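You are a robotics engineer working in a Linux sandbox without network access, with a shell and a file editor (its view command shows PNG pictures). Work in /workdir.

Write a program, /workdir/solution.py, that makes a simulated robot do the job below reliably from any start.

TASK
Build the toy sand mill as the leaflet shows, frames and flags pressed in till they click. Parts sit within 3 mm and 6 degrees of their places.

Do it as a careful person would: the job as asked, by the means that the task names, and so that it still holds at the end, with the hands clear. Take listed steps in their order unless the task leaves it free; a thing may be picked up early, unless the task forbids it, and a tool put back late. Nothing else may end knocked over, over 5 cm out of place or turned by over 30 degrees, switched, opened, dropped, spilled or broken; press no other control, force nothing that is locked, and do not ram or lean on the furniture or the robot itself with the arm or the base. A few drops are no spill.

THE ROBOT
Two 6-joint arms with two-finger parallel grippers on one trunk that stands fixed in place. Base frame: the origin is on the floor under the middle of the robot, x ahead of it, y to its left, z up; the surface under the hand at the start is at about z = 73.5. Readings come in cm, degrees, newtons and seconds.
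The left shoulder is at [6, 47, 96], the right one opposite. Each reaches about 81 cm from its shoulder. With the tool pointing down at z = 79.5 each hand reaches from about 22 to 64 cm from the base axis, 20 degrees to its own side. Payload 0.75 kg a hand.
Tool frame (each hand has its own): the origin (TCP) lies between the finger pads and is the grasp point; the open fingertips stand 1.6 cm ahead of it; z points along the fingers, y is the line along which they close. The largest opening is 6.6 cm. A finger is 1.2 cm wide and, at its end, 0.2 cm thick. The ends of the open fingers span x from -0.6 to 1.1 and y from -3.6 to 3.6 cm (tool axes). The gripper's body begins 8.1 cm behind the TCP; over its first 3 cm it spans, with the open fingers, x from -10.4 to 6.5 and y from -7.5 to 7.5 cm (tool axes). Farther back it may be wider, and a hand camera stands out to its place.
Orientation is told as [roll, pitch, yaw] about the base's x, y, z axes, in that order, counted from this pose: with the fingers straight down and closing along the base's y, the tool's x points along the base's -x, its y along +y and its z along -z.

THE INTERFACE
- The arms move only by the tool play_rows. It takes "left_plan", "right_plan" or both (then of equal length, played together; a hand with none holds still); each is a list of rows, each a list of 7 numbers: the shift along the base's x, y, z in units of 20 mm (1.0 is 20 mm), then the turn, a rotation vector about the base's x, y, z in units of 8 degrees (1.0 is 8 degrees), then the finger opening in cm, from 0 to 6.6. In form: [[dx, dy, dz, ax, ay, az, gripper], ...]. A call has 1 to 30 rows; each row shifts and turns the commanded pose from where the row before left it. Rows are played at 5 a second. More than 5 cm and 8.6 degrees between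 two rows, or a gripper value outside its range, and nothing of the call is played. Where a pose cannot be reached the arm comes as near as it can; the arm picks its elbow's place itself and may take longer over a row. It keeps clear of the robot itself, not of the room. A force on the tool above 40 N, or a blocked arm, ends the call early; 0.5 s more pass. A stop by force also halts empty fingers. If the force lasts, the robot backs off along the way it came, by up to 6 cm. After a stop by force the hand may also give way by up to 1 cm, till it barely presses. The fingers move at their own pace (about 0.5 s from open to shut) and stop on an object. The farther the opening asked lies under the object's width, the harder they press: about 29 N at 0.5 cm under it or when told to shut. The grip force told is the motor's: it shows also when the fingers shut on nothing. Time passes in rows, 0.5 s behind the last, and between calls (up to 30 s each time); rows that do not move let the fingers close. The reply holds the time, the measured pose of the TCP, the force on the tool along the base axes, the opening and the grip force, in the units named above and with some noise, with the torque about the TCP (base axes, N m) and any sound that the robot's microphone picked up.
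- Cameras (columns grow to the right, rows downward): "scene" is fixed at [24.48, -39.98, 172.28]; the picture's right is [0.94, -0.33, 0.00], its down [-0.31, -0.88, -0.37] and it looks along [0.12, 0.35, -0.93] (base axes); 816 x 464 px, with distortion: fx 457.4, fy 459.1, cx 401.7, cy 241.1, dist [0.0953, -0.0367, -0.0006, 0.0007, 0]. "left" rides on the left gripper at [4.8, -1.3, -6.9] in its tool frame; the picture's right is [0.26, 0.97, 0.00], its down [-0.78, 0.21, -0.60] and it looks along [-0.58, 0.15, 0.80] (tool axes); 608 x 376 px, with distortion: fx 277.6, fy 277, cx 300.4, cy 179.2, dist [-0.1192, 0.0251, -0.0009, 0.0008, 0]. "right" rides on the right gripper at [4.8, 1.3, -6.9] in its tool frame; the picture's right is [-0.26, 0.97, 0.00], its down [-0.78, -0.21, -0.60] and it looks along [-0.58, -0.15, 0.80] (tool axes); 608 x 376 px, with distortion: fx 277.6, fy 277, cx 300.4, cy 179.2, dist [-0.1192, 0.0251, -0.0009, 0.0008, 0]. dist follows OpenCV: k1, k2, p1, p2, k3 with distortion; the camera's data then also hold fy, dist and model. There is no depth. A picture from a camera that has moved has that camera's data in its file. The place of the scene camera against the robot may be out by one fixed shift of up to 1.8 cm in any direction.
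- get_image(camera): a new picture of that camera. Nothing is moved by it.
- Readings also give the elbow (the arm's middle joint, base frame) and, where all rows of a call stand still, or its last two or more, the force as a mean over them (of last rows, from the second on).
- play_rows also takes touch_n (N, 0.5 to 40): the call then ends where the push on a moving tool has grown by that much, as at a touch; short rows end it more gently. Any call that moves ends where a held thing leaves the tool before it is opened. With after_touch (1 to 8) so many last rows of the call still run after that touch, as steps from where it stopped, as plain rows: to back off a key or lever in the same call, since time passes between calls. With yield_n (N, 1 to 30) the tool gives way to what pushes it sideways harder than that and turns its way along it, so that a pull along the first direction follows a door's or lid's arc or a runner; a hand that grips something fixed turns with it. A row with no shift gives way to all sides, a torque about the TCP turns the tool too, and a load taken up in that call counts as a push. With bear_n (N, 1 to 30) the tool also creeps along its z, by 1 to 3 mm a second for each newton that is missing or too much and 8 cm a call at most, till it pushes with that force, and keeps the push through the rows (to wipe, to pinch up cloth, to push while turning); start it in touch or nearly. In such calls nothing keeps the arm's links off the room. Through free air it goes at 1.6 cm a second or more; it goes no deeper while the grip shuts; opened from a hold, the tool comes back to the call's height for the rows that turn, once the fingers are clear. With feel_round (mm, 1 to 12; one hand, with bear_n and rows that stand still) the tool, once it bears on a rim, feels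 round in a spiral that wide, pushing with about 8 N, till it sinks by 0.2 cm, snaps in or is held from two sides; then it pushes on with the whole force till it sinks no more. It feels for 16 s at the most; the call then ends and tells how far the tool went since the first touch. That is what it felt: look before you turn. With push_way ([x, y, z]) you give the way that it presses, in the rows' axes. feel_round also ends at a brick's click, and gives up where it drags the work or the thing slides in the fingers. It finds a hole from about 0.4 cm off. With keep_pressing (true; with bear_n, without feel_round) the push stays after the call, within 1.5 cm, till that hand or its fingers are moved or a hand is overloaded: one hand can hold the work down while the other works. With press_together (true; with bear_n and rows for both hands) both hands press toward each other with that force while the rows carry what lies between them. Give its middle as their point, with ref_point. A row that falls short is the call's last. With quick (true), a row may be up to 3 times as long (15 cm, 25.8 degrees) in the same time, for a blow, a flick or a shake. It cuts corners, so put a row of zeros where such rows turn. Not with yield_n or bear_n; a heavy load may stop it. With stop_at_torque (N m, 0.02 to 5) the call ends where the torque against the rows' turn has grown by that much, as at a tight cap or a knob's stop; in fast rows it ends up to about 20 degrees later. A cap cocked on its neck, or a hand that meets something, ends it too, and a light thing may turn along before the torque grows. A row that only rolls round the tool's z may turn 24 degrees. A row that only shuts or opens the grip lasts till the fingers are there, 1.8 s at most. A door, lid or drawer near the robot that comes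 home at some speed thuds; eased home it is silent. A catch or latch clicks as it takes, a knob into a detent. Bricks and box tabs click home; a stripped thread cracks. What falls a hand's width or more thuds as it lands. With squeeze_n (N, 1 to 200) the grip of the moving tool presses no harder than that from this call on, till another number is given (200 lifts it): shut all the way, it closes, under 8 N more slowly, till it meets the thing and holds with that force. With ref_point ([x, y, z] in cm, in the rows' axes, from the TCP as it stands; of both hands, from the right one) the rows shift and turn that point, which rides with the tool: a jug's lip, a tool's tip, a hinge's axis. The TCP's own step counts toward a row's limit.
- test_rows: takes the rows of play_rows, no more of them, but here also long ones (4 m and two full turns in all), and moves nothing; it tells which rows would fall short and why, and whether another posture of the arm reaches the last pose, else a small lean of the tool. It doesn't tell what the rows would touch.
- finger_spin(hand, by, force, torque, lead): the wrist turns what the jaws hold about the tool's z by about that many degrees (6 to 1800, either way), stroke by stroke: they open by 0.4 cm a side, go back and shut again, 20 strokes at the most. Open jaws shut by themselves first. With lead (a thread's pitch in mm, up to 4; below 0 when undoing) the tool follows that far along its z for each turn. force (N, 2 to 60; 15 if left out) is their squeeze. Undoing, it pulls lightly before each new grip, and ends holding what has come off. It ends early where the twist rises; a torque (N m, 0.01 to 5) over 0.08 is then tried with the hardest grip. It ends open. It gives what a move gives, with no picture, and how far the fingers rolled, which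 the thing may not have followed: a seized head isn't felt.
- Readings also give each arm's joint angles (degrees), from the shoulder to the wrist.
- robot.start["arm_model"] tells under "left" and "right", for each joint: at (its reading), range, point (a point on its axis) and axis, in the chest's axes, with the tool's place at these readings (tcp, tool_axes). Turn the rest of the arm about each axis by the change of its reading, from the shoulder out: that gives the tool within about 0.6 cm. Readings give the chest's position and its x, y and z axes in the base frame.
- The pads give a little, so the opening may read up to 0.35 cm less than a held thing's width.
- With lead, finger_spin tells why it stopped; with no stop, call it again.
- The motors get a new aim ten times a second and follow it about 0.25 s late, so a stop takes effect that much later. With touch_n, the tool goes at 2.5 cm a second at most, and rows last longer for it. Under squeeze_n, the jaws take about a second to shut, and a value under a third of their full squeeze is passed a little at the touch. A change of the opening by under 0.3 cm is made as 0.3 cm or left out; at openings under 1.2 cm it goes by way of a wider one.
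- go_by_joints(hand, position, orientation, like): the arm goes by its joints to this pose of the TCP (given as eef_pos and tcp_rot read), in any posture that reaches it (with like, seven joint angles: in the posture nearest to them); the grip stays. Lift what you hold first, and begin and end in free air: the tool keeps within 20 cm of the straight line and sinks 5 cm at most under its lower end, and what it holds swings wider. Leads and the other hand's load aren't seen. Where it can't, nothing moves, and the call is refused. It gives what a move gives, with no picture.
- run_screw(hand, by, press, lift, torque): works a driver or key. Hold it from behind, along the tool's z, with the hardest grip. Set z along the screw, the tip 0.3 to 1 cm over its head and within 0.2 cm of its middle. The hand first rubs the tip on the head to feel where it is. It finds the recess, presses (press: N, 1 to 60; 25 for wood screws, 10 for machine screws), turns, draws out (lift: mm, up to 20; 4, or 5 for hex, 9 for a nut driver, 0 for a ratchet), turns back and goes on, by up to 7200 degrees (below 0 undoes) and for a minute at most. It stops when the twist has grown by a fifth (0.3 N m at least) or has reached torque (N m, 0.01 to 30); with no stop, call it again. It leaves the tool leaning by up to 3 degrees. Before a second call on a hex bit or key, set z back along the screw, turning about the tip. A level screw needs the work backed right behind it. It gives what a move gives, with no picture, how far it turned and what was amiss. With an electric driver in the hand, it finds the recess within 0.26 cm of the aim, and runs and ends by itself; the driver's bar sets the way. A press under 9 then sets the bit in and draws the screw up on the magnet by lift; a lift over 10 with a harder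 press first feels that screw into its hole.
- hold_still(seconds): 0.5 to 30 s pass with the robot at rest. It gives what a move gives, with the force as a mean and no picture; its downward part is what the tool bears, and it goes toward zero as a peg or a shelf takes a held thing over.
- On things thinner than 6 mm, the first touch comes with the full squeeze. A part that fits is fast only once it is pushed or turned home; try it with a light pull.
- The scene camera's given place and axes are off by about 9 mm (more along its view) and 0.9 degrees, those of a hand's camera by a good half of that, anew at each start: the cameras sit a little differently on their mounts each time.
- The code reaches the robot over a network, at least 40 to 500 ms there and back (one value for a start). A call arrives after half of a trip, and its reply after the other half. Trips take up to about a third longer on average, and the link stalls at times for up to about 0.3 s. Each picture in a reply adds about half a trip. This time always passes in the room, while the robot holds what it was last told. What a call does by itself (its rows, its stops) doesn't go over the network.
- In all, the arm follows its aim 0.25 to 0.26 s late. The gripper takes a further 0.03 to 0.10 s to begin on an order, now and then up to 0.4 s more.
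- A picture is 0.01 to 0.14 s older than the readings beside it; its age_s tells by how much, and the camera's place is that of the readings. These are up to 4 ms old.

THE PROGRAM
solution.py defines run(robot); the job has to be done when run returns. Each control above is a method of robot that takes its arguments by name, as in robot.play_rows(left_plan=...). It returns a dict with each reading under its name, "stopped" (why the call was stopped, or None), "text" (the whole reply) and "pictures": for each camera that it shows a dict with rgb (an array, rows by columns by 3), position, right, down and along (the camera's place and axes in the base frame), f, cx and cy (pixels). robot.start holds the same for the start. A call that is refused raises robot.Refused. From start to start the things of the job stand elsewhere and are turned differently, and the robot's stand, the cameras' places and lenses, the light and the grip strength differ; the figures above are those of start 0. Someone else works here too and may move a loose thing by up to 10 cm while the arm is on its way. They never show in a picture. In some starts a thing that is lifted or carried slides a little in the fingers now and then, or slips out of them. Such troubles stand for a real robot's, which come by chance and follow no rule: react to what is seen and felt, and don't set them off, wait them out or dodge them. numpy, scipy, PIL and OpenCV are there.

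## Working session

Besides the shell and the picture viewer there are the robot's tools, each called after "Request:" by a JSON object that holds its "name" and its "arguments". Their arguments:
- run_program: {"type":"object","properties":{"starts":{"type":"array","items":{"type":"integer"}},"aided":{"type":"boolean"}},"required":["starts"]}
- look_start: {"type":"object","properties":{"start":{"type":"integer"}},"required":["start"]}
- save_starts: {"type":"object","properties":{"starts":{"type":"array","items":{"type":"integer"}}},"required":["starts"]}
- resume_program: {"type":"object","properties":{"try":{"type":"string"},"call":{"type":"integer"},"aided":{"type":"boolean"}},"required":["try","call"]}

Start 0 reads:
time: 0.0
left_eef_pos: [33.52, 10.98, 103.51]
left_tcp_rot: [0.7, 0.6, -0.1]
left_wrist_force: [-0.6, -0.2, -0.3]
left_moment: [0.01, -0.01, -0.03]
left_width: 6.59
left_grasp_force: 0.0
left_joint angles: [52.6, 19.6, 0.0, 68.1, 0.1, 93.2, 52.4]
left_elbow: [15.49, 34.61, 122.29]
right_eef_pos: [30.98, -16.91, 105.13]
right_tcp_rot: [-0.5, 0.5, 0.3]
right_wrist_force: [-0.2, -0.2, -0.3]
right_moment: [-0.02, 0.03, -0.03]
right_width: 6.59
right_grasp_force: 0.1
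right_joint angles: [50.2, 6.6, 0.0, 83.4, 0.1, 90.8, 49.9]
right_elbow: [11.98, -39.8, 125.09]
chest position: [0.01, 0.01, 95.98]
chest axes: [[1.0, 0.0004, 0.0], [-0.0004, 1.0, 0.0], [0.0, 0.0, 1.0]]
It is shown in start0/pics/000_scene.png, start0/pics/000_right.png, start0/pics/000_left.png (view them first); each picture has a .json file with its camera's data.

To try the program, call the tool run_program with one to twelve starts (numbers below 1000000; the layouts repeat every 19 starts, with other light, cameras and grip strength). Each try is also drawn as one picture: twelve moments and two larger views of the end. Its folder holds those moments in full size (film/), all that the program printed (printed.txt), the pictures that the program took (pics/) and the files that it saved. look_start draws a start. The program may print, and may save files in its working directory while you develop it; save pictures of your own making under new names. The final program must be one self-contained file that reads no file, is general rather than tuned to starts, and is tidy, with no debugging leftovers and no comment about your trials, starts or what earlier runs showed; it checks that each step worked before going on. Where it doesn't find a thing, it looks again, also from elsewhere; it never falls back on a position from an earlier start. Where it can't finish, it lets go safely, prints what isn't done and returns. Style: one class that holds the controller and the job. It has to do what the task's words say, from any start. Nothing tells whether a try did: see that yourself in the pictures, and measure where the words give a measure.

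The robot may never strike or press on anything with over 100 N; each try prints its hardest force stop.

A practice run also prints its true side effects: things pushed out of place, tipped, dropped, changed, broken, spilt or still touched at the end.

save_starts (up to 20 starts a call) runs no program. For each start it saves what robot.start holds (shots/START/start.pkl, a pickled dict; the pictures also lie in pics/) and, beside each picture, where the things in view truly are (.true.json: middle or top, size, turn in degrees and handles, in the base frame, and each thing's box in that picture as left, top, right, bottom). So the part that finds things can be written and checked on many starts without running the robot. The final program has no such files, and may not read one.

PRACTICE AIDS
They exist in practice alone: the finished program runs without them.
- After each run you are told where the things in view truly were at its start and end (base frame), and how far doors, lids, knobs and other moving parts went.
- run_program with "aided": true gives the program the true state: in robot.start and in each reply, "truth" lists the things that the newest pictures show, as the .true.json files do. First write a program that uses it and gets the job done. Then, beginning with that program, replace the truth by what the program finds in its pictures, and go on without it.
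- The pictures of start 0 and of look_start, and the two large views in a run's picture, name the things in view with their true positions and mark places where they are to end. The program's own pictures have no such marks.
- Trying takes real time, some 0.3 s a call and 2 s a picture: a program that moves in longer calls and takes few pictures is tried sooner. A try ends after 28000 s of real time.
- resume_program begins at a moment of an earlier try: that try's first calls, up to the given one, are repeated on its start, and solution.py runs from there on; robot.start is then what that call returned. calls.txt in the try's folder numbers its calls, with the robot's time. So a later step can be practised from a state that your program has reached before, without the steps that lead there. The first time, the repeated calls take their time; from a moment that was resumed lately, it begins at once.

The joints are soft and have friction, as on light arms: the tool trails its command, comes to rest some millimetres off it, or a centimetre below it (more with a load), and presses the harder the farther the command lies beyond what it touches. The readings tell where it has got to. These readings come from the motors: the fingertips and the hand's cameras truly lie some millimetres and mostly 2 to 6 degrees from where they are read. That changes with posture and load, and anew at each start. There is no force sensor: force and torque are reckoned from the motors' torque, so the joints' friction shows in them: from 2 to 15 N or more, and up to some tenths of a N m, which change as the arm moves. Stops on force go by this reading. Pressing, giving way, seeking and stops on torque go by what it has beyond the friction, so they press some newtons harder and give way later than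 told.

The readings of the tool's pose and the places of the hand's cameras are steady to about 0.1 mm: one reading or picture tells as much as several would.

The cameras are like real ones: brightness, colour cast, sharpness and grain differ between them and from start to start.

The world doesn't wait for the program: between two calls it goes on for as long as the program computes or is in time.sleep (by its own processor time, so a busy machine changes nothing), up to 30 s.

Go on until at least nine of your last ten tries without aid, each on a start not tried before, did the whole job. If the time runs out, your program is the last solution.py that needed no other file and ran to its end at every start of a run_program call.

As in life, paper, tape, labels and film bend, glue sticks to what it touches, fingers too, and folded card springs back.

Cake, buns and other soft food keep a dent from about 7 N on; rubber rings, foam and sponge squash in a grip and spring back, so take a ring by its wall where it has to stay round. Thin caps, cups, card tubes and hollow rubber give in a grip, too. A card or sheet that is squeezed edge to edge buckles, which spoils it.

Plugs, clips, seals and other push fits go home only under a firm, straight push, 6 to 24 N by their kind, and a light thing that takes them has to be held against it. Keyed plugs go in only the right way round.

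```bash
cd /workdir; ls -laR . | head -50; cat start0/pics/*.json; nproc; free -g; python3 -c "import cv2, scipy, numpy; print(cv2.__version__, scipy.__version__, numpy.__version__)"; pip list 2>/dev/null
```

```text
.:
total 16
drwxr-xr-x  4 agent agent 4096 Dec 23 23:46 .
drwxr-xr-x 22 root  root  4096 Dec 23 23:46 ..
drwxr-xr-x  2 agent agent 4096 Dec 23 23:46 pics
drwxr-xr-x  3 agent agent 4096 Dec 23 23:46 start0

./pics:
total 8
drwxr-xr-x 2 agent agent 4096 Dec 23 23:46 .
drwxr-xr-x 4 agent agent 4096 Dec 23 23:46 ..

./start0:
total 12
drwxr-xr-x 3 agent agent 4096 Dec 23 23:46 .
drwxr-xr-x 4 agent agent 4096 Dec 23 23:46 ..
drwxr-xr-x 2 agent agent 4096 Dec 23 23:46 pics

./start0/pics:
total 1124
drwxr-xr-x 2 agent agent   4096 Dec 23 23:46 .
drwxr-xr-x 3 agent agent   4096 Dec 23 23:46 ..
-rw-r--r-- 1 agent agent    272 Jan  1  1970 000_left.json
-rw-r--r-- 1 agent agent 290222 Jan  1  1970 000_left.png
-rw-r--r-- 1 agent agent    276 Jan  1  1970 000_right.json
-rw-r--r-- 1 agent agent 312977 Jan  1  1970 000_right.png
-rw-r--r-- 1 agent agent    275 Jan  1  1970 000_scene.json
-rw-r--r-- 1 agent agent 522848 Jan  1  1970 000_scene.png
{"position": [28.89, 9.67, 110.48], "right": [-0.2542, 0.9671, 0.0138], "down": [0.7827, 0.1973, 0.5902], "along": [0.568, 0.1609, -0.8071], "f": 277.6, "cx": 300.4, "cy": 179.2, "fy": 277.0, "dist": [-0.1192, 0.0251, -0.0009, 0.0008, 0], "model": "radial", "age_s": 0.03}{"position": [26.26, -15.56, 112.11], "right": [0.251, 0.968, -0.0115], "down": [0.7828, -0.1959, 0.5906], "along": [0.5693, -0.1572, -0.8069], "f": 277.6, "cx": 300.4, "cy": 179.2, "fy": 277.0, "dist": [-0.1192, 0.0251, -0.0009, 0.0008, 0], "model": "radial", "age_s": 0.052}{"position": [24.48, -39.98, 172.28], "right": [0.9446, -0.3283, 0.0], "down": [-0.3055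, -0.8789, -0.3663], "along": [0.1203, 0.346, -0.9305], "f": 457.4, "cx": 401.7, "cy": 241.1, "fy": 459.1, "dist": [0.0953, -0.0367, -0.0006, 0.0007, 0], "model": "radial", "age_s": 0.072}2
               total        used        free      shared  buff/cache   available
Mem:               3           0           3           0           0           3
Swap:              0           0           0
4.12.0 1.16.1 2.3.5
```

View /workdir/start0/pics/000_scene.png

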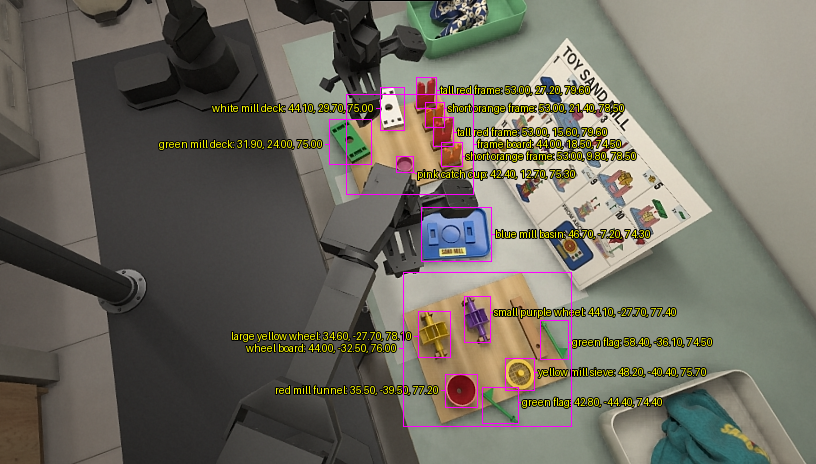

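View /workdir/start0/pics/000_right.png

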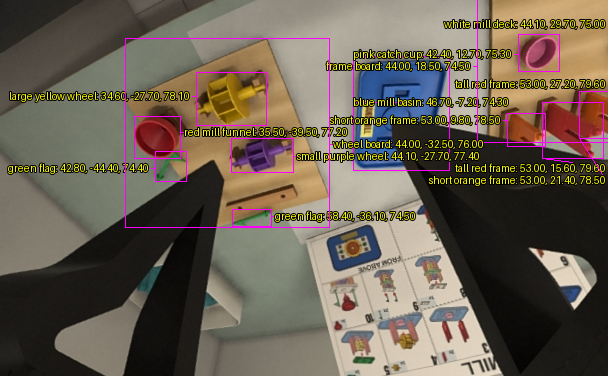

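View /workdir/start0/pics/000_left.png

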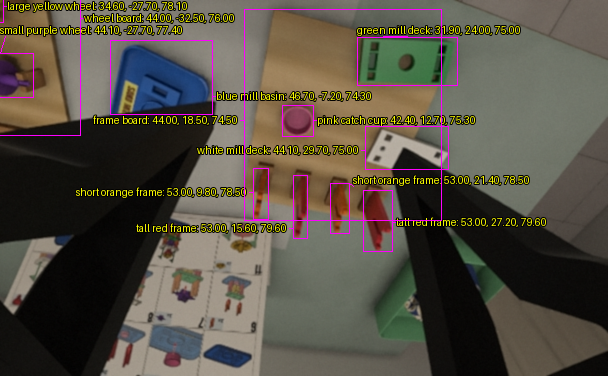

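Request:
{"name": "save_starts", "arguments": {"starts": [0,1,2,3,4,5,6,7,8,9,10,11,12,13,14,15,16,17,18]}}

```text
shots/0: start.pkl, pics/000_scene.true.json, pics/000_right.true.json, pics/000_left.true.json
shots/1: start.pkl, pics/000_scene.true.json, pics/000_right.true.json, pics/000_left.true.json
shots/2: start.pkl, pics/000_scene.true.json, pics/000_right.true.json, pics/000_left.true.json
shots/3: start.pkl, pics/000_scene.true.json, pics/000_right.true.json, pics/000_left.true.json
shots/4: start.pkl, pics/000_scene.true.json, pics/000_right.true.json, pics/000_left.true.json
shots/5: start.pkl, pics/000_scene.true.json, pics/000_right.true.json, pics/000_left.true.json
shots/6: start.pkl, pics/000_scene.true.json, pics/000_right.true.json, pics/000_left.true.json
shots/7: start.pkl, pics/000_scene.true.json, pics/000_right.true.json, pics/000_left.true.json
shots/8: start.pkl, pics/000_scene.true.json, pics/000_right.true.json, pics/000_left.true.json
shots/9: start.pkl, pics/000_scene.true.json, pics/000_right.true.json, pics/000_left.true.json
shots/10: start.pkl, pics/000_scene.true.json, pics/000_right.true.json, pics/000_left.true.json
shots/11: start.pkl, pics/000_scene.true.json, pics/000_right.true.json, pics/000_left.true.json
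shots/12: start.pkl, pics/000_scene.true.json, pics/000_right.true.json, pics/000_left.true.json
shots/13: start.pkl, pics/000_scene.true.json, pics/000_right.true.json, pics/000_left.true.json
shots/14: start.pkl, pics/000_scene.true.json, pics/000_right.true.json, pics/000_left.true.json
shots/15: start.pkl, pics/000_scene.true.json, pics/000_right.true.json, pics/000_left.true.json
shots/16: start.pkl, pics/000_scene.true.json, pics/000_right.true.json, pics/000_left.true.json
shots/17: start.pkl, pics/000_scene.true.json, pics/000_right.true.json, pics/000_left.true.json
shots/18: start.pkl, pics/000_scene.true.json, pics/000_right.true.json, pics/000_left.true.json
```

Request:
{"name": "look_start", "arguments": {"start": 1}}

```text
time: 0.0
left_eef_pos: [34.73, 6.0, 103.16]
left_tcp_rot: [0.9, 0.6, -0.2]
left_wrist_force: [-1.1, 0.7, -0.6]
left_moment: [0.01, 0.02, -0.02]
left_width: 6.6
left_grasp_force: 0.0
left_joint angles: [55.0, 31.7, 0.0, 49.3, 0.0, 100.1, 54.7]
left_elbow: [17.9, 29.99, 118.39]
right_eef_pos: [33.79, -24.53, 104.37]
right_tcp_rot: [-0.5, 0.6, 0.1]
right_wrist_force: [0.3, 0.0, 0.8]
right_moment: [0.01, 0.03, -0.03]
right_width: 6.6
right_grasp_force: 0.0
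right_joint angles: [38.9, 0.2, 0.0, 93.0, 0.0, 87.7, 38.8]
right_elbow: [10.7, -43.22, 126.01]
chest position: [0.01, -0.0, 95.99]
chest axes: [[1.0, 0.0004, 0.0], [-0.0004, 1.0, 0.0], [0.0, 0.0, 1.0]]
pictures: runs/002_start1/pics/000_scene.png, runs/002_start1/pics/000_right.png, runs/002_start1/pics/000_left.png
```

```bash
cd /workdir; cat shots/0/pics/000_scene.true.json; echo; ls shots/0/pics; python3 -c "
import pickle
d=pickle.load(open('shots/0/start.pkl','rb'))
for k,v in d.items():
    if k=='pictures':
        for c,p in v.items(): print(c,{a:(b if a!='rgb' else b.shape) for a,b in p.items()})
    else: print(k,':',v)
"
```

```text
{"time_s": 0.0, "things": [{"name": "blue mill basin", "centre": [46.7, -7.2, 74.3], "size": [17.0, 12.0, 1.6], "yaw": -16.0, "tilt": 0, "foot_top_z": [73.5, 75.1], "box": [421, 207, 491, 261]}, {"name": "pink catch cup", "centre": [42.4, 12.7, 75.3], "size": [4.2, 4.2, 1.8], "yaw": -171.0, "tilt": 0, "foot_top_z": [74.4, 76.2], "box": [396, 156, 413, 172]}, {"name": "large yellow wheel", "centre": [34.6, -27.7, 78.1], "size": [9.8, 6.0, 6.0], "yaw": -90.0, "tilt": 11, "foot_top_z": [74.6, 81.6], "box": [418, 311, 450, 357]}, {"name": "green mill deck", "centre": [31.9, 24.0, 75.0], "size": [11.2, 5.2, 1.2], "yaw": 103.0, "tilt": 0, "foot_top_z": [74.4, 75.6], "box": [329, 119, 371, 164]}, {"name": "small purple wheel", "centre": [44.1, -27.7, 77.4], "size": [9.8, 4.6, 4.6], "yaw": -90.0, "tilt": 11, "foot_top_z": [74.7, 80.1], "box": [464, 296, 490, 342]}, {"name": "white mill deck", "centre": [44.1, 29.7, 75.0], "size": [11.2, 5.2, 1.2], "yaw": -95.0, "tilt": 0, "foot_top_z": [74.4, 75.6], "box": [380, 87, 404, 130]}, {"name": "red mill funnel", "centre": [35.5, -39.5, 77.2], "size": [5.8, 5.8, 5.1], "yaw": -90.0, "tilt": 0,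 "foot_top_z": [74.7, 79.8], "box": [445, 374, 477, 407]}, {"name": "yellow mill sieve", "centre": [48.2, -40.4, 75.7], "size": [5.8, 5.8, 2.7], "yaw": 5.0, "tilt": 0, "foot_top_z": [74.4, 77.1], "box": [505, 358, 534, 390]}, {"name": "tall red frame", "centre": [53.0, 27.2, 79.6], "size": [0.8, 4.4, 9.8], "yaw": -90.0, "tilt": 0, "foot_top_z": [74.7, 84.5], "box": [416, 77, 436, 108]}, {"name": "tall red frame", "centre": [53.0, 15.6, 79.6], "size": [0.8, 4.4, 9.8], "yaw": -90.0, "tilt": 0, "foot_top_z": [74.7, 84.5], "box": [433, 117, 453, 146]}, {"name": "short orange frame", "centre": [53.0, 21.4, 78.5], "size": [0.8, 4.4, 7.6], "yaw": -90.0, "tilt": 0, "foot_top_z": [74.7, 82.3], "box": [425, 102, 444, 127]}, {"name": "short orange frame", "centre": [53.0, 9.8, 78.5], "size": [0.8, 4.4, 7.6], "yaw": -90.0, "tilt": 0, "foot_top_z": [74.7, 82.3], "box": [441, 142, 462, 166]}, {"name": "green flag", "centre": [58.4, -36.1, 74.5], "size": [3.2, 1.3, 8.5], "yaw": 7.0, "tilt": 93, "foot_top_z": [73.0, 76.0], "box": [540, 320, 568, 359]}, {"name": "green flag", "centre": [42.8, -44.4, 74.4], "size": [3.2, 1.3, 8.5], "yaw": 34.0, "tilt": 83, "foot_top_z": [72.9, 75.8], "box": [482, 387, 518, 423]}, {"name": "frame board", "centre": [44.0, 18.5, 74.5], "size": [23.0, 28.0, 2.1], "yaw": -90.0, "tilt": 0, "foot_top_z": [73.5, 75.6], "box": [346, 94, 473, 194]}, {"name": "wheel board", "centre": [44.0, -32.5, 76.0], "size": [23.0, 28.0, 5.1], "yaw": -90.0, "tilt": 0, "foot_top_z": [73.5, 78.6], "box": [403, 272, 571, 426]}]}
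000_left.json
000_left.png
000_left.true.json
000_right.json
000_right.png
000_right.true.json
000_scene.json
000_scene.png
000_scene.true.json
stopped : None
text : time: 0.0
left_eef_pos: [33.52, 10.98, 103.51]
left_tcp_rot: [0.7, 0.6, -0.1]
left_wrist_force: [-0.6, -0.2, -0.3]
left_moment: [0.01, -0.01, -0.03]
left_width: 6.59
left_grasp_force: 0.0
left_joint angles: [52.6, 19.6, 0.0, 68.1, 0.1, 93.2, 52.4]
left_elbow: [15.49, 34.61, 122.29]
right_eef_pos: [30.98, -16.91, 105.13]
right_tcp_rot: [-0.5, 0.5, 0.3]
right_wrist_force: [-0.2, -0.2, -0.3]
right_moment: [-0.02, 0.03, -0.03]
right_width: 6.59
right_grasp_force: 0.1
right_joint angles: [50.2, 6.6, 0.0, 83.4, 0.1, 90.8, 49.9]
right_elbow: [11.98, -39.8, 125.09]
chest position: [0.01, 0.01, 95.98]
chest axes: [[1.0, 0.0004, 0.0], [-0.0004, 1.0, 0.0], [0.0, 0.0, 1.0]]
time : 0.0
left_eef_pos : [33.52, 10.98, 103.51]
left_tcp_rot : [0.7, 0.6, -0.1]
left_wrist_force : [-0.6, -0.2, -0.3]
left_moment : [0.01, -0.01, -0.03]
left_width : 6.59
left_grasp_force : 0.0
left_joint angles : [52.6, 19.6, 0.0, 68.1, 0.1, 93.2, 52.4]
left_elbow : [15.49, 34.61, 122.29]
right_eef_pos : [30.98, -16.91, 105.13]
right_tcp_rot : [-0.5, 0.5, 0.3]
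right_wrist_force : [-0.2, -0.2, -0.3]
right_moment : [-0.02, 0.03, -0.03]
right_width : 6.59
right_grasp_force : 0.1
right_joint angles : [50.2, 6.6, 0.0, 83.4, 0.1, 90.8, 49.9]
right_elbow : [11.98, -39.8, 125.09]
chest position : [0.01, 0.01, 95.98]
chest axes : [[1.0, 0.0004, 0.0], [-0.0004, 1.0, 0.0], [0.0, 0.0, 1.0]]
scene {'position': array([ 24.48, -39.98, 172.28]), 'right': array([ 0.9446, -0.3283,  0.    ]), 'down': array([-0.3055, -0.8789, -0.3663]), 'along': array([ 0.1203,  0.346 , -0.9305]), 'f': 457.4, 'cx': 401.7, 'cy': 241.1, 'fy': 459.1, 'dist': array([ 0.0953, -0.0367, -0.0006,  0.0007,  0.    ]), 'model': 'radial', 'age_s': 0.072, 'rgb': (464, 816, 3)}
right {'position': array([ 26.26, -15.56, 112.11]), 'right': array([ 0.251 ,  0.968 , -0.0115]), 'down': array([ 0.7828, -0.1959,  0.5906]), 'along': array([ 0.5693, -0.1572, -0.8069]), 'f': 277.6, 'cx': 300.4, 'cy': 179.2, 'fy': 277.0, 'dist': array([-0.1192,  0.0251, -0.0009,  0.0008,  0.    ]), 'model': 'radial', 'age_s': 0.052, 'rgb': (376, 608, 3)}
left {'position': array([ 28.89,   9.67, 110.48]), 'right': array([-0.2542,  0.9671,  0.0138]), 'down': array([0.7827, 0.1973, 0.5902]), 'along': array([ 0.568 ,  0.1609, -0.8071]), 'f': 277.6, 'cx': 300.4, 'cy': 179.2, 'fy': 277.0, 'dist': array([-0.1192,  0.0251, -0.0009,  0.0008,  0.    ]), 'model': 'radial', 'age_s': 0.03, 'rgb': (376, 608, 3)}
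arm_model : {'left': {'at': [52.58, 19.61, 0.0, 68.06, 0.09, 93.22, 52.39], 'range': [[-175.0, 175.0], [-104.0, 70.0], [0.0, 0.0], [2.0, 178.0], [-175.0, 175.0], [-105.0, 126.0], [-175.0, 175.0]], 'point': [[6.0, 47.0, -4.8], [6.0, 47.0, 0.0], [6.0, 47.0, 0.0], [15.53, 34.55, 26.26], [27.67, 18.68, 27.07], [33.74, 10.74, 27.48], [33.63, 10.86, 17.01]], 'axis': [[0.0, 0.0, -1.0], [0.7942, 0.6077, 0.0], [0.0, 0.0, 0.0], [0.7942, 0.6077, 0.0], [-0.6072, 0.7935, -0.0406], [0.7942, 0.6076, -0.0016], [0.0108, -0.0114, 0.9999]], 'slides': [False, False, False, False, False, False, False], 'tcp': [33.54, 10.97, 7.51], 'tool_axes': [[-0.9999, 0.0025, 0.01], [0.0026, 0.9999, 0.0114], [-0.01, 0.0114, -0.9999]]}, 'right': {'at': [50.23, 6.61, 0.0, 83.41, 0.1, 90.77, 49.95], 'range': [[-175.0, 175.0], [-104.0, 70.0], [0.0, 0.0], [2.0, 178.0], [-175.0, 175.0], [-105.0, 126.0], [-175.0, 175.0]], 'point': [[6.0, -47.0, -4.8], [6.0, -47.0, 0.0], [6.0, -47.0, 0.0], [11.99, -39.8, 29.12], [24.79, -24.43, 29.11], [31.18, -16.74, 29.11], [31.08, -16.84, 18.63]], 'axis': [[0.0, 0.0, 1.0], [-0.7686, 0.6397, 0.0], [0.0, 0.0, 0.0], [-0.7686, 0.6397, 0.0], [0.6397, 0.7686, -0.0003], [-0.7686, 0.6397, 0.0018], [-0.0102, -0.0095, -0.9999]], 'slides': [False, False, False, False, False, False, False], 'tcp': [30.99, -16.93, 9.13], 'tool_axes': [[-0.9999, -0.0041, 0.0094], [-0.0042, 0.9999, -0.0094], [-0.0094, -0.0095, -0.9999]]}}
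```

View /workdir/runs/002_start1/pics/000_scene.png

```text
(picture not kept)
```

```bash
cd /workdir; mkdir -p tmp; cat > tmp/ov.py <<'E'
import pickle, json, numpy as np, cv2
ims=[]
for s in range(19):
    d=pickle.load(open(f'shots/{s}/start.pkl','rb'))
    p=d['pictures']['scene']
    print(s,p['position'],p['along'],p['f'],p['rgb'].shape, d['pictures']['left']['f'],d['pictures']['left']['rgb'].shape,d['chest position'],d['left_eef_pos'],d['right_eef_pos'])
    im=cv2.resize(p['rgb'],(612,348))[:,:,::-1].copy()
    cv2.putText(im,str(s),(10,30),0,1,(0,0,255),2)
    ims.append(im)
ims.append(ims[0]*0)
for k in range(2):
    a=ims[k*10:k*10+10]+[ims[0]*0]*2
    cv2.imwrite(f'tmp/ov{k}.png',np.vstack([np.hstack(a[i*3:i*3+3]) for i in range(4)]))
for s in range(19):
    T={}
    for c in ['scene','left','right']:
        for t in json.load(open(f'shots/{s}/pics/000_{c}.true.json'))['things']:
            T[(t['name'],tuple(t['centre']))]=t
    print('--',s, '; '.join(f"{t['name'].replace('mill ','')} {t['centre']} y{t['yaw']:.0f}"+(f" t{t['tilt']}" if t['tilt'] else '') for k,t in sorted(T.items())))
E
python3 tmp/ov.py
```

```text
0 [ 24.48 -39.98 172.28] [ 0.1203  0.346  -0.9305] 457.4 (464, 816, 3) 277.6 (376, 608, 3) [0.01, 0.01, 95.98] [33.52, 10.98, 103.51] [30.98, -16.91, 105.13]
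1 [-90.17 103.35 210.17] [ 0.6092 -0.5309 -0.5891] 625.6 (464, 816, 3) 277.6 (376, 608, 3) [0.01, -0.0, 95.99] [34.73, 6.0, 103.16] [33.79, -24.53, 104.37]
2 [-13.97  99.46 201.  ] [ 0.3487 -0.6323 -0.6918] 625.6 (464, 816, 3) 277.6 (376, 608, 3) [-0.01, 0.01, 96.01] [34.28, 8.18, 97.4] [34.61, -23.29, 100.38]
3 [-41.75  92.88 197.1 ] [ 0.4772 -0.5429 -0.6911] 625.6 (464, 816, 3) 277.6 (376, 608, 3) [0.01, 0.0, 95.99] [38.29, 16.47, 97.72] [33.69, -10.25, 104.2]
4 [  3.    68.44 183.58] [ 0.2827 -0.5557 -0.7818] 624.9 (464, 816, 3) 277.6 (376, 608, 3) [-0.0, 0.01, 96.0] [34.22, 8.39, 97.12] [35.23, -22.36, 104.32]
5 [ 12.24 -63.86 163.18] [ 0.2148  0.4971 -0.8407] 487.9 (464, 816, 3) 277.6 (376, 608, 3) [0.0, 0.0, 96.0] [34.81, 5.16, 99.11] [41.86, -38.52, 96.79]
6 [-28.52 130.99 171.74] [ 0.3661 -0.7763 -0.5131] 625.6 (464, 816, 3) 277.6 (376, 608, 3) [-0.01, 0.0, 96.01] [32.21, 14.34, 99.49] [42.63, -22.86, 97.42]
7 [  2.39 115.08 196.34] [ 0.1994 -0.719  -0.6658] 625.6 (464, 816, 3) 277.6 (376, 608, 3) [0.01, -0.01, 95.99] [28.76, 1.86, 106.95] [36.74, -31.83, 104.26]
8 [-25.18  96.32 211.84] [ 0.3636 -0.5504 -0.7516] 625.6 (464, 816, 3) 277.6 (376, 608, 3) [-0.01, 0.0, 96.0] [33.04, 12.25, 101.43] [32.34, -14.02, 102.82]
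9 [ 19.85  47.36 163.99] [ 0.2872 -0.4845 -0.8263] 439.8 (464, 816, 3) 277.6 (376, 608, 3) [-0.0, 0.01, 96.0] [34.09, 8.97, 100.3] [30.35, -18.17, 107.46]
10 [-21.31  95.16 220.79] [ 0.3072 -0.5013 -0.8089] 625.6 (464, 816, 3) 277.6 (376, 608, 3) [-0.01, -0.01, 95.99] [38.71, 24.82, 104.36] [32.91, -12.5, 99.13]
11 [ 24.03  80.92 140.88] [ 0.1396 -0.7473 -0.6497] 512.3 (464, 816, 3) 277.6 (376, 608, 3) [-0.01, -0.0, 96.02] [42.58, 24.63, 96.86] [33.33, -11.45, 101.76]
12 [ 12.99 100.42 163.21] [ 0.1775 -0.7565 -0.6295] 625.6 (464, 816, 3) 277.6 (376, 608, 3) [-0.0, -0.03, 96.0] [27.99, 6.99, 106.07] [37.23, -18.72, 99.03]
13 [  6.79  71.61 137.27] [ 0.4159 -0.6427 -0.6434] 494.9 (464, 816, 3) 277.6 (376, 608, 3) [-0.0, 0.01, 96.03] [26.39, 11.74, 106.96] [34.05, -8.86, 101.01]
14 [-23.11 103.33 203.83] [ 0.339  -0.6083 -0.7177] 625.6 (464, 816, 3) 277.6 (376, 608, 3) [0.0, 0.02, 95.99] [38.24, 16.49, 97.09] [32.67, -13.26, 100.37]
15 [  3.78  99.88 217.63] [ 0.1948 -0.5814 -0.7899] 625.6 (464, 816, 3) 277.6 (376, 608, 3) [-0.0, -0.0, 96.0] [38.17, 16.74, 97.7] [36.26, -20.56, 98.71]
16 [ 20.32  79.25 139.54] [ 0.2767 -0.7129 -0.6443] 499.7 (464, 816, 3) 277.6 (376, 608, 3) [-0.01, 0.0, 96.01] [33.48, 11.1, 98.75] [32.05, -14.74, 104.75]
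17 [-46.06 109.02 187.77] [ 0.4856 -0.6184 -0.6179] 625.6 (464, 816, 3) 277.6 (376, 608, 3) [-0.0, -0.01, 95.99] [36.19, 20.71, 97.2] [33.29, -11.55, 102.11]
18 [  5.22 -50.76 167.2 ] [ 0.2601  0.4572 -0.8505] 517.7 (464, 816, 3) 277.6 (376, 608, 3) [0.01, -0.01, 96.0] [32.49, 13.86, 105.02] [35.61, -21.71, 98.06]
-- 0 blue basin [46.7, -7.2, 74.3] y-16; frame board [44.0, 18.5, 74.5] y-90; green flag [42.8, -44.4, 74.4] y34 t83; green flag [58.4, -36.1, 74.5] y7 t93; green deck [31.9, 24.0, 75.0] y103; large yellow wheel [34.6, -27.7, 78.1] y-90 t11; pink catch cup [42.4, 12.7, 75.3] y-171; red funnel [35.5, -39.5, 77.2] y-90; short orange frame [53.0, 9.8, 78.5] y-90; short orange frame [53.0, 21.4, 78.5] y-90; small purple wheel [44.1, -27.7, 77.4] y-90 t11; tall red frame [53.0, 15.6, 79.6] y-90; tall red frame [53.0, 27.2, 79.6] y-90; wheel board [44.0, -32.5, 76.0] y-90; white deck [44.1, 29.7, 75.0] y-95; yellow sieve [48.2, -40.4, 75.7] y5
-- 1 blue basin [49.7, -7.0, 74.3] y-28; frame board [49.0, 18.5, 74.5] y-90; green flag [48.1, -50.0, 73.9] y-139 t93; green flag [64.2, -31.4, 74.8] y-176 t93; green deck [38.9, 18.4, 75.0] y139; large yellow wheel [40.3, -26.7, 78.1] y-93 t11; pink catch cup [45.9, 7.3, 75.3] y28; red funnel [40.6, -38.5, 77.2] y-93; short orange frame [58.0, 9.8, 78.5] y-90; short orange frame [58.0, 21.4, 78.5] y-90; small purple wheel [49.8, -27.2, 77.4] y-93 t11; tall red frame [58.0, 15.6, 79.6] y-90; tall red frame [58.0, 27.2, 79.6] y-90; wheel board [49.5, -32.0, 76.0] y-93; white deck [50.5, 26.0, 75.0] y-99; yellow sieve [59.1, -43.1, 75.7] y49
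-- 2 blue basin [44.5, -6.4, 74.3] y162; frame board [41.4, 18.7, 74.5] y-93; green flag [49.8, -35.4, 74.8] y-172 t93; green flag [55.8, -22.4, 74.3] y36 t90; green deck [31.7, 23.7, 75.0] y-93; large yellow wheel [33.0, -30.3, 78.1] y-84 t11; pink catch cup [33.0, 9.0, 75.3] y155; red funnel [53.6, -46.7, 76.0] y-107; short orange frame [49.9, 9.4, 78.5] y-93; short orange frame [50.5, 21.0, 78.5] y-93; small purple wheel [42.5, -29.4, 77.4] y-84 t11; tall red frame [50.2, 15.2, 79.6] y-93; tall red frame [50.9, 26.8, 79.6] y-93; wheel board [42.9, -34.2, 76.0] y-84; white deck [40.7, 23.2, 75.0] y-93; yellow sieve [41.0, -47.9, 75.3] y-84 t13
-- 3 blue basin [47.7, 3.9, 74.3] y29; frame board [44.0, 28.5, 74.5] y-90; green flag [53.2, -29.9, 74.8] y108 t93; green flag [54.8, -13.4, 74.7] y-178 t94; green deck [33.4, 32.3, 75.0] y-48; large yellow wheel [34.6, -17.7, 78.1] y-90 t11; pink catch cup [31.2, 21.0, 75.3] y-144; red funnel [47.6, -38.1, 76.0] y115; short orange frame [53.0, 19.8, 78.5] y-90; short orange frame [53.0, 31.4, 78.5] y-90; small purple wheel [44.1, -17.7, 77.4] y-90 t11; tall red frame [53.0, 25.6, 79.6] y-90; tall red frame [53.0, 37.2, 79.6] y-90; wheel board [44.0, -22.5, 76.0] y-90; white deck [43.0, 33.0, 75.0] y-90; yellow sieve [38.3, -34.6, 75.6] y122 t20
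-- 4 blue basin [52.5, -5.8, 74.3] y63; frame board [44.0, 18.5, 74.5] y-90; green flag [55.1, -39.1, 78.9] y-91; green flag [62.8, -35.3, 73.9] y174 t93; green deck [35.7, 25.3, 75.0] y94; large yellow wheel [35.9, -28.8, 78.1] y-91 t11; pink catch cup [45.1, 10.6, 75.3] y170; red funnel [36.6, -40.6, 77.2] y-91; short orange frame [53.0, 9.8, 78.5] y-90; short orange frame [53.0, 21.4, 78.5] y-90; small purple wheel [45.4, -29.0, 77.4] y-91 t11; tall red frame [53.0, 15.6, 79.6] y-90; tall red frame [53.0, 27.2, 79.6] y-90; wheel board [45.2, -33.8, 76.0] y-91; white deck [46.9, 34.2, 74.6] y-26 t6; yellow sieve [48.0, -42.2, 75.7] y148
-- 5 blue basin [39.8, -10.7, 74.3] y-77; frame board [35.9, 13.9, 74.5] y-94; green flag [49.9, -51.1, 74.6] y3 t90; green flag [52.6, -46.0, 74.6] y7 t93; green deck [26.3, 19.1, 75.0] y-94; large yellow wheel [29.2, -35.7, 78.1] y-90 t11; pink catch cup [36.4, 4.9, 75.3] y-131; red funnel [30.3, -47.5, 77.2] y-90; short orange frame [44.3, 4.6, 78.5] y-94; short orange frame [45.1, 16.1, 78.5] y-94; small purple wheel [38.7, -35.6, 77.4] y-90 t11; tall red frame [44.7, 10.3, 79.6] y-94; tall red frame [45.6, 21.9, 79.6] y-94; wheel board [38.7, -40.4, 76.0] y-90; white deck [35.3, 18.5, 75.0] y-94; yellow sieve [40.2, -53.2, 75.4] y-133 t16
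-- 6 blue basin [42.0, -1.7, 74.3] y64; frame board [39.0, 23.5, 74.5] y-90; green flag [42.9, -32.2, 74.8] y-108 t93; green flag [61.6, -30.8, 73.9] y-88 t93; green deck [47.6, 40.5, 74.6] y88 t5; large yellow wheel [29.6, -22.7, 78.1] y-90 t11; pink catch cup [33.7, 14.3, 75.3] y150; red funnel [31.8, -40.7, 76.0] y93; short orange frame [48.0, 14.8, 78.5] y-90; short orange frame [48.0, 26.4, 78.5] y-90; small purple wheel [39.1, -22.7, 77.4] y-90 t11; tall red frame [48.0, 20.6, 79.6] y-90; tall red frame [48.0, 32.2, 79.6] y-90; wheel board [39.0, -27.5, 76.0] y-90; white deck [35.9, 31.6, 75.0] y-47; yellow sieve [42.3, -43.9, 74.8] y-122
-- 7 blue basin [45.9, -11.5, 74.3] y34; frame board [39.0, 13.5, 74.5] y-90; green flag [42.7, -43.2, 74.8] y3 t93; green flag [55.7, -38.8, 73.9] y5 t93; green deck [27.7, 23.7, 75.0] y98; large yellow wheel [29.6, -32.7, 78.1] y-90 t11; pink catch cup [39.8, 12.3, 75.3] y-69; red funnel [30.3, -48.5, 76.9] y-26; short orange frame [48.0, 4.8, 78.5] y-90; short orange frame [48.0, 16.4, 78.5] y-90; small purple wheel [39.1, -32.7, 77.4] y-90 t11; tall red frame [48.0, 10.6, 79.6] y-90; tall red frame [48.0, 22.2, 79.6] y-90; wheel board [39.0, -37.5, 76.0] y-90; white deck [41.1, 30.4, 74.1] y-21; yellow sieve [46.3, -50.6, 75.4] y-17 t14
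-- 8 blue basin [52.0, -0.1, 74.3] y91; frame board [48.6, 24.7, 74.5] y-92; green flag [41.0, -41.7, 73.9] y-101 t93; green flag [61.9, -18.8, 74.4] y75 t94; green deck [37.9, 39.2, 74.7] y-95 t6; large yellow wheel [39.6, -22.7, 78.1] y-90 t11; pink catch cup [39.0, 14.7, 75.3] y6; red funnel [40.5, -34.5, 77.2] y-90; short orange frame [57.3, 15.7, 78.5] y-92; short orange frame [57.7, 27.3, 78.5] y-92; small purple wheel [49.1, -22.7, 77.4] y-90 t11; tall red frame [57.5, 21.5, 79.6] y-92; tall red frame [57.9, 33.0, 79.6] y-92; wheel board [49.0, -27.5, 76.0] y-90; white deck [45.6, 27.5, 75.0] y-169; yellow sieve [54.8, -43.5, 74.8] y1
-- 9 blue basin [54.7, -6.8, 74.3] y151; frame board [44.0, 18.5, 74.5] y-90; green flag [37.6, -48.4, 74.2] y-112 t73; green flag [57.8, -32.3, 74.5] y167 t74; green deck [33.1, 25.5, 75.0] y83; large yellow wheel [34.6, -27.7, 78.1] y-90 t11; pink catch cup [31.8, 8.0, 75.3] y138; red funnel [59.4, -37.2, 75.9] y-149 t74; short orange frame [53.0, 9.8, 78.5] y-90; short orange frame [53.0, 21.4, 78.5] y-90; small purple wheel [44.1, -27.7, 77.4] y-90 t11; tall red frame [53.0, 15.6, 79.6] y-90; tall red frame [53.0, 27.2, 79.6] y-90; wheel board [44.0, -32.5, 76.0] y-90; white deck [47.9, 35.1, 74.6] y-81 t5; yellow sieve [45.0, -45.0, 75.5] y-74 t18
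-- 10 blue basin [41.3, 5.4, 74.3] y19; frame board [38.0, 28.5, 74.5] y-91; green flag [34.7, -26.9, 74.8] y37 t93; green flag [54.4, -28.8, 74.4] y117 t83; green deck [31.2, 43.1, 74.6] y19 t7; large yellow wheel [30.0, -17.7, 78.1] y-90 t11; pink catch cup [39.4, 28.1, 75.3] y-16; red funnel [37.6, -32.5, 76.9] y-94; short orange frame [46.8, 19.6, 78.5] y-91; short orange frame [47.1, 31.1, 78.5] y-91; small purple wheel [39.5, -17.7, 77.4] y-90 t11; tall red frame [47.0, 25.4, 79.6] y-91; tall red frame [47.2, 36.9, 79.6] y-91; wheel board [39.5, -22.5, 76.0] y-90; white deck [47.6, 45.6, 74.1] y171; yellow sieve [47.8, -39.0, 74.8] y-99
-- 11 blue basin [54.2, 5.7, 74.3] y-84; frame board [43.4, 28.8, 74.5] y-92; green flag [46.6, -30.6, 74.8] y5 t93; green flag [57.6, -25.7, 74.8] y-6 t93; green deck [33.5, 33.6, 75.0] y-92; large yellow wheel [34.6, -17.7, 78.1] y-90 t11; pink catch cup [45.5, 24.9, 75.3] y92; red funnel [39.7, -31.4, 76.9] y-95; short orange frame [52.0, 19.7, 78.5] y-92; short orange frame [52.5, 31.3, 78.5] y-92; small purple wheel [44.1, -17.7, 77.4] y-90 t11; tall red frame [52.2, 25.5, 79.6] y-92; tall red frame [52.7, 37.1, 79.6] y-92; wheel board [44.0, -22.5, 76.0] y-90; white deck [42.4, 40.8, 74.9] y110 t8; yellow sieve [53.0, -38.5, 74.8] y-74
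-- 12 blue basin [49.5, 1.1, 74.3] y177; frame board [38.3, 23.8, 74.5] y-89; green flag [44.0, -38.3, 74.6] y-11 t90; green flag [55.4, -39.2, 73.9] y175 t93; green deck [27.2, 29.3, 75.0] y-83; large yellow wheel [29.6, -22.7, 78.1] y-90 t11; pink catch cup [35.7, 15.9, 75.3] y-18; red funnel [36.8, -43.3, 76.0] y-91; short orange frame [47.2, 26.9, 78.5] y-89; short orange frame [47.5, 15.3, 78.5] y-89; small purple wheel [39.1, -22.7, 77.4] y-90 t11; tall red frame [47.1, 32.7, 79.6] y-89; tall red frame [47.4, 21.1, 79.6] y-89; wheel board [39.0, -27.5, 76.0] y-90; white deck [37.2, 28.2, 75.0] y-89; yellow sieve [40.0, -34.5, 75.7] y-90
-- 13 blue basin [51.9, 4.2, 74.3] y-86; frame board [44.0, 28.5, 74.5] y-90; green flag [42.6, -28.0, 74.8] y-41 t93; green flag [58.7, -14.4, 74.5] y114 t76; green deck [32.4, 39.3, 75.0] y-80; large yellow wheel [34.6, -17.7, 78.1] y-90 t11; pink catch cup [30.5, 23.0, 75.3] y47; red funnel [53.2, -37.5, 76.0] y33; short orange frame [53.0, 19.8, 78.5] y-90; short orange frame [53.0, 31.4, 78.5] y-90; small purple wheel [44.1, -17.7, 77.4] y-90 t11; tall red frame [53.0, 25.6, 79.6] y-90; tall red frame [53.0, 37.2, 79.6] y-90; wheel board [44.0, -22.5, 76.0] y-90; white deck [43.4, 29.1, 75.0] y-17; yellow sieve [38.3, -38.8, 74.8] y116
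-- 14 blue basin [54.8, -2.2, 74.3] y158; frame board [44.0, 23.5, 74.5] y-90; green flag [41.5, -33.3, 74.8] y-86 t93; green flag [64.7, -22.0, 73.9] y-88 t93; green deck [37.4, 28.0, 75.0] y-94; large yellow wheel [31.9, -26.4, 78.1] y-79 t11; pink catch cup [44.2, 12.3, 75.3] y-45; red funnel [36.1, -46.2, 75.4] y21 t62; short orange frame [53.0, 14.8, 78.5] y-90; short orange frame [53.0, 26.4, 78.5] y-90; small purple wheel [41.2, -24.5, 77.4] y-79 t11; tall red frame [53.0, 20.6, 79.6] y-90; tall red frame [53.0, 32.2, 79.6] y-90; wheel board [42.1, -29.2, 76.0] y-79; white deck [49.8, 40.6, 74.1] y167; yellow sieve [50.3, -41.3, 75.3] y-180 t13
-- 15 blue basin [44.9, -0.9, 74.3] y116; frame board [44.0, 23.5, 74.5] y-90; green flag [45.3, -35.2, 74.8] y-112 t93; green flag [62.9, -25.0, 73.9] y33 t93; green deck [39.3, 34.7, 75.0] y-65; large yellow wheel [34.6, -22.7, 78.1] y-90 t11; pink catch cup [38.5, 14.5, 75.3] y-88; red funnel [35.5, -34.5, 77.2] y-90; short orange frame [53.0, 14.8, 78.5] y-90; short orange frame [53.0, 26.4, 78.5] y-90; small purple wheel [44.1, -22.7, 77.4] y-90 t11; tall red frame [53.0, 20.6, 79.6] y-90; tall red frame [53.0, 32.2, 79.6] y-90; wheel board [44.0, -27.5, 76.0] y-90; white deck [54.3, 39.9, 74.1] y-5; yellow sieve [36.5, -44.0, 74.8] y-40
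-- 16 blue basin [47.0, -2.7, 74.3] y145; frame board [43.5, 24.7, 74.5] y-93; green flag [46.4, -31.5, 74.8] y-117 t93; green flag [62.1, -38.9, 73.9] y176 t93; green deck [33.9, 38.8, 74.8] y-68 t6; large yellow wheel [35.5, -22.6, 78.1] y-89 t11; pink catch cup [37.4, 14.8, 75.3] y145; red funnel [37.0, -38.7, 76.9] y-173; short orange frame [52.1, 15.6, 78.5] y-93; short orange frame [52.6, 27.2, 78.5] y-93; small purple wheel [45.0, -22.4, 77.4] y-89 t11; tall red frame [52.3, 21.4, 79.6] y-93; tall red frame [52.9, 32.9, 79.6] y-93; wheel board [45.1, -27.2, 76.0] y-89; white deck [45.2, 32.4, 75.0] y105; yellow sieve [50.2, -44.0, 74.8] y-100
-- 17 blue basin [53.3, 4.5, 74.3] y23; frame board [44.0, 28.5, 74.5] y-90; green flag [55.2, -35.2, 74.3] y-55 t82; green flag [61.8, -22.4, 73.9] y-145 t93; green deck [33.3, 39.0, 75.0] y-131; large yellow wheel [34.6, -17.7, 78.1] y-90 t11; pink catch cup [34.0, 28.2, 75.3] y170; red funnel [35.4, -33.2, 76.9] y-139; short orange frame [53.0, 19.8, 78.5] y-90; short orange frame [53.0, 31.4, 78.5] y-90; small purple wheel [44.1, -17.7, 77.4] y-90 t11; tall red frame [53.0, 25.6, 79.6] y-90; tall red frame [53.0, 37.2, 79.6] y-90; wheel board [44.0, -22.5, 76.0] y-90; white deck [43.0, 33.0, 75.0] y-90; yellow sieve [45.0, -29.5, 75.7] y-90
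-- 18 blue basin [49.3, 0.4, 74.3] y-100; frame board [37.5, 25.1, 74.5] y-89; green flag [45.8, -32.4, 74.8] y172 t93; green flag [56.5, -36.6, 73.9] y-166 t93; green deck [27.4, 29.4, 75.0] y-89; large yellow wheel [30.1, -22.6, 78.1] y-89 t11; pink catch cup [34.6, 15.6, 75.3] y154; red funnel [32.5, -43.7, 76.0] y177; short orange frame [46.4, 28.2, 78.5] y-89; short orange frame [46.6, 16.6, 78.5] y-89; small purple wheel [39.6, -22.5, 77.4] y-89 t11; tall red frame [46.3, 34.0, 79.6] y-89; tall red frame [46.5, 22.4, 79.6] y-89; wheel board [39.6, -27.3, 76.0] y-89; white deck [35.2, 39.8, 74.7] y-86 t6; yellow sieve [45.8, -40.6, 75.4] y-48 t13
```

View /workdir/tmp/ov0.png

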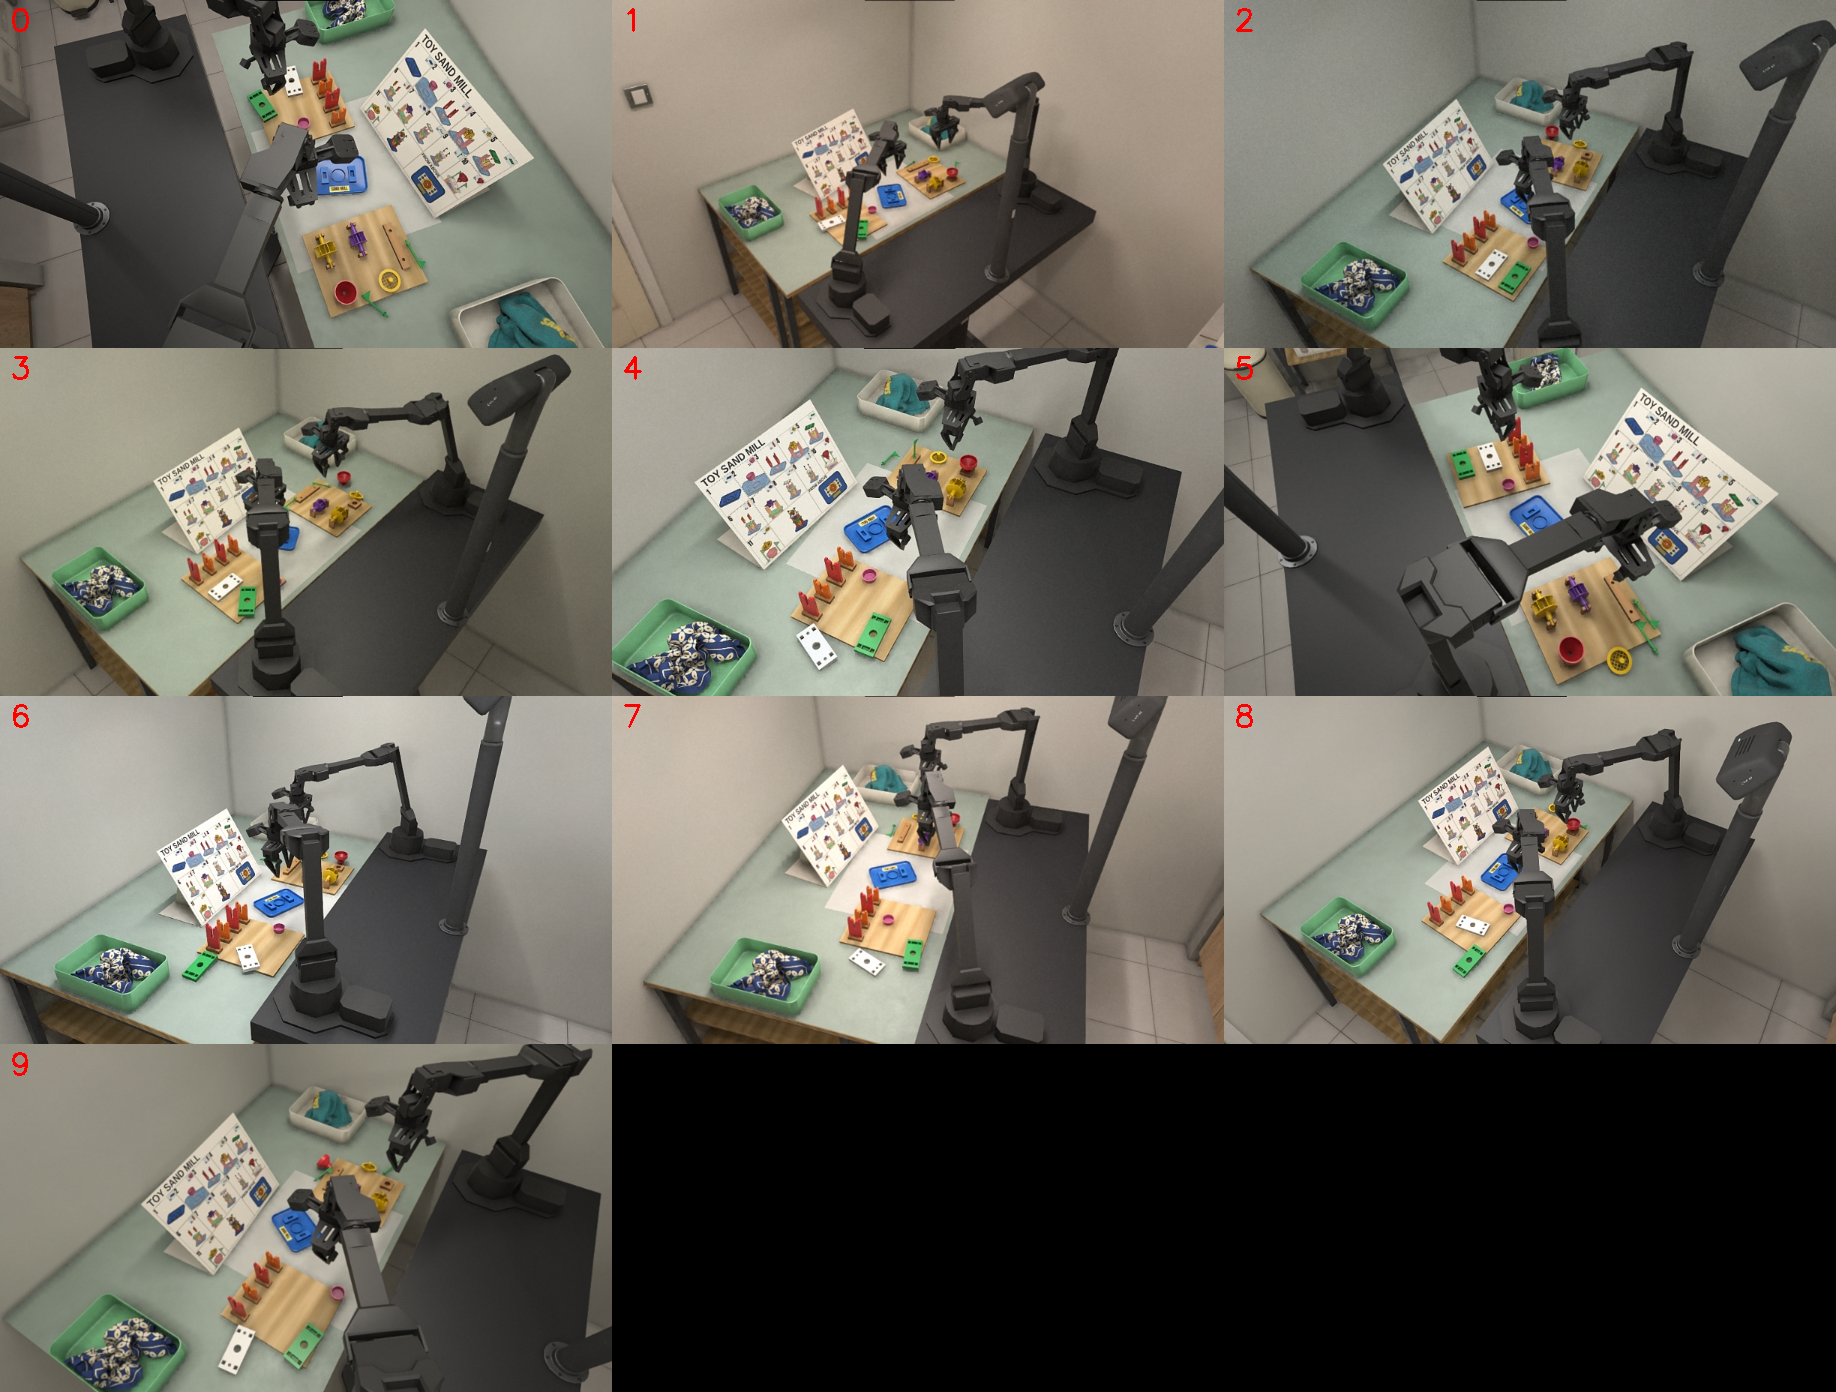

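```bash
cd /workdir; cat > base.py <<'E'
import numpy as np, cv2, pickle, json
from scipy.spatial.transform import Rotation as Rot
R0=np.diag([-1.,1.,-1.])
def rpy(r,p,y): return Rot.from_euler('xyz',[r,p,y],degrees=True).as_matrix()@R0
class B:
    def __init__(s,robot):
        s.r=robot; s.last=robot.start; s.n=0
        s.cmd={h:s.pose(h) for h in('left','right')}
        s.g={h:6.6 for h in s.cmd}
        s.log=[]
    def pose(s,h):
        return np.array(s.last[h+'_eef_pos'],float), rpy(*s.last[h+'_tcp_rot'])
    def rows(s,h,p,R,g,n):
        p0,Ra=s.cmd[h]
        d=(np.array(p)-p0)/2/n; w=np.degrees(Rot.from_matrix(R@Ra.T).as_rotvec())/8/n
        return [list(map(float,[*d,*w,g])) for _ in range(n)]
    def need(s,h,p,R,step):
        p0,Ra=s.cmd[h]
        return max(1,int(np.ceil(np.linalg.norm(np.array(p)-p0)/step)),int(np.ceil(np.degrees(Rot.from_matrix(R@Ra.T).magnitude())/8)))
    def go(s,step=3.0,hold=0,**kw):
        T={h:kw.pop(h) for h in('left','right') if h in kw}
        T={h:(np.array(t[0],float),s.cmd[h][1] if len(t)<2 or t[1] is None else t[1],s.g[h] if len(t)<3 else t[2]) for h,t in T.items()}
        n=max(s.need(h,t[0],t[1],step) for h,t in T.items())
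        P={h:s.rows(h,*t,n)+[[0]*6+[t[2]]]*hold for h,t in T.items()}
        for i in range(0,n+hold,30):
            s.last=s.r.play_rows(**{h+'_plan':P[h][i:i+30] for h in P},**kw)
            if s.last['stopped']: print('STOP',s.last['stopped']); break
        for h,t in T.items(): s.cmd[h]=(t[0],t[1]); s.g[h]=t[2]
        return s.last
    def pic(s,c,tag=''):
        o=s.r.get_image(camera=c)
        s.log.append((tag,c,o,{k:v for k,v in s.last.items() if k!='pictures'},dict(s.cmd)))
        return o
    def save(s):
        pickle.dump(s.log,open('log.pkl','wb'))
E
cat > e1.py <<'E'
def run(robot):
    b=B(robot)
    o=b.go(right=([40,-8,105],rpy(0,-25,15)),left=([35,30,105],rpy(0,0,0)))
    print(o['text']); print(o.keys(), o['pictures'].keys())
    o=b.pic('right'); print(o['text'][:1500]); print(o.keys())
    b.pic('scene')
    for y in (-16,-7,2,11):
        for x,z in ((62,99),(59,93),(56,87)):
            o=b.go(right=([x,y,z],rpy(0,-35,12)))
            print(b.cmd['right'][0],o['right_eef_pos'],o['right_tcp_rot'],o['right_wrist_force'],o['right_joint angles'])
            b.pic('right')
        b.go(right=([54,y,99],rpy(0,-35,12)))
    b.save()
E
cat base.py e1.py > solution.py
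```

```text
(no output)
```

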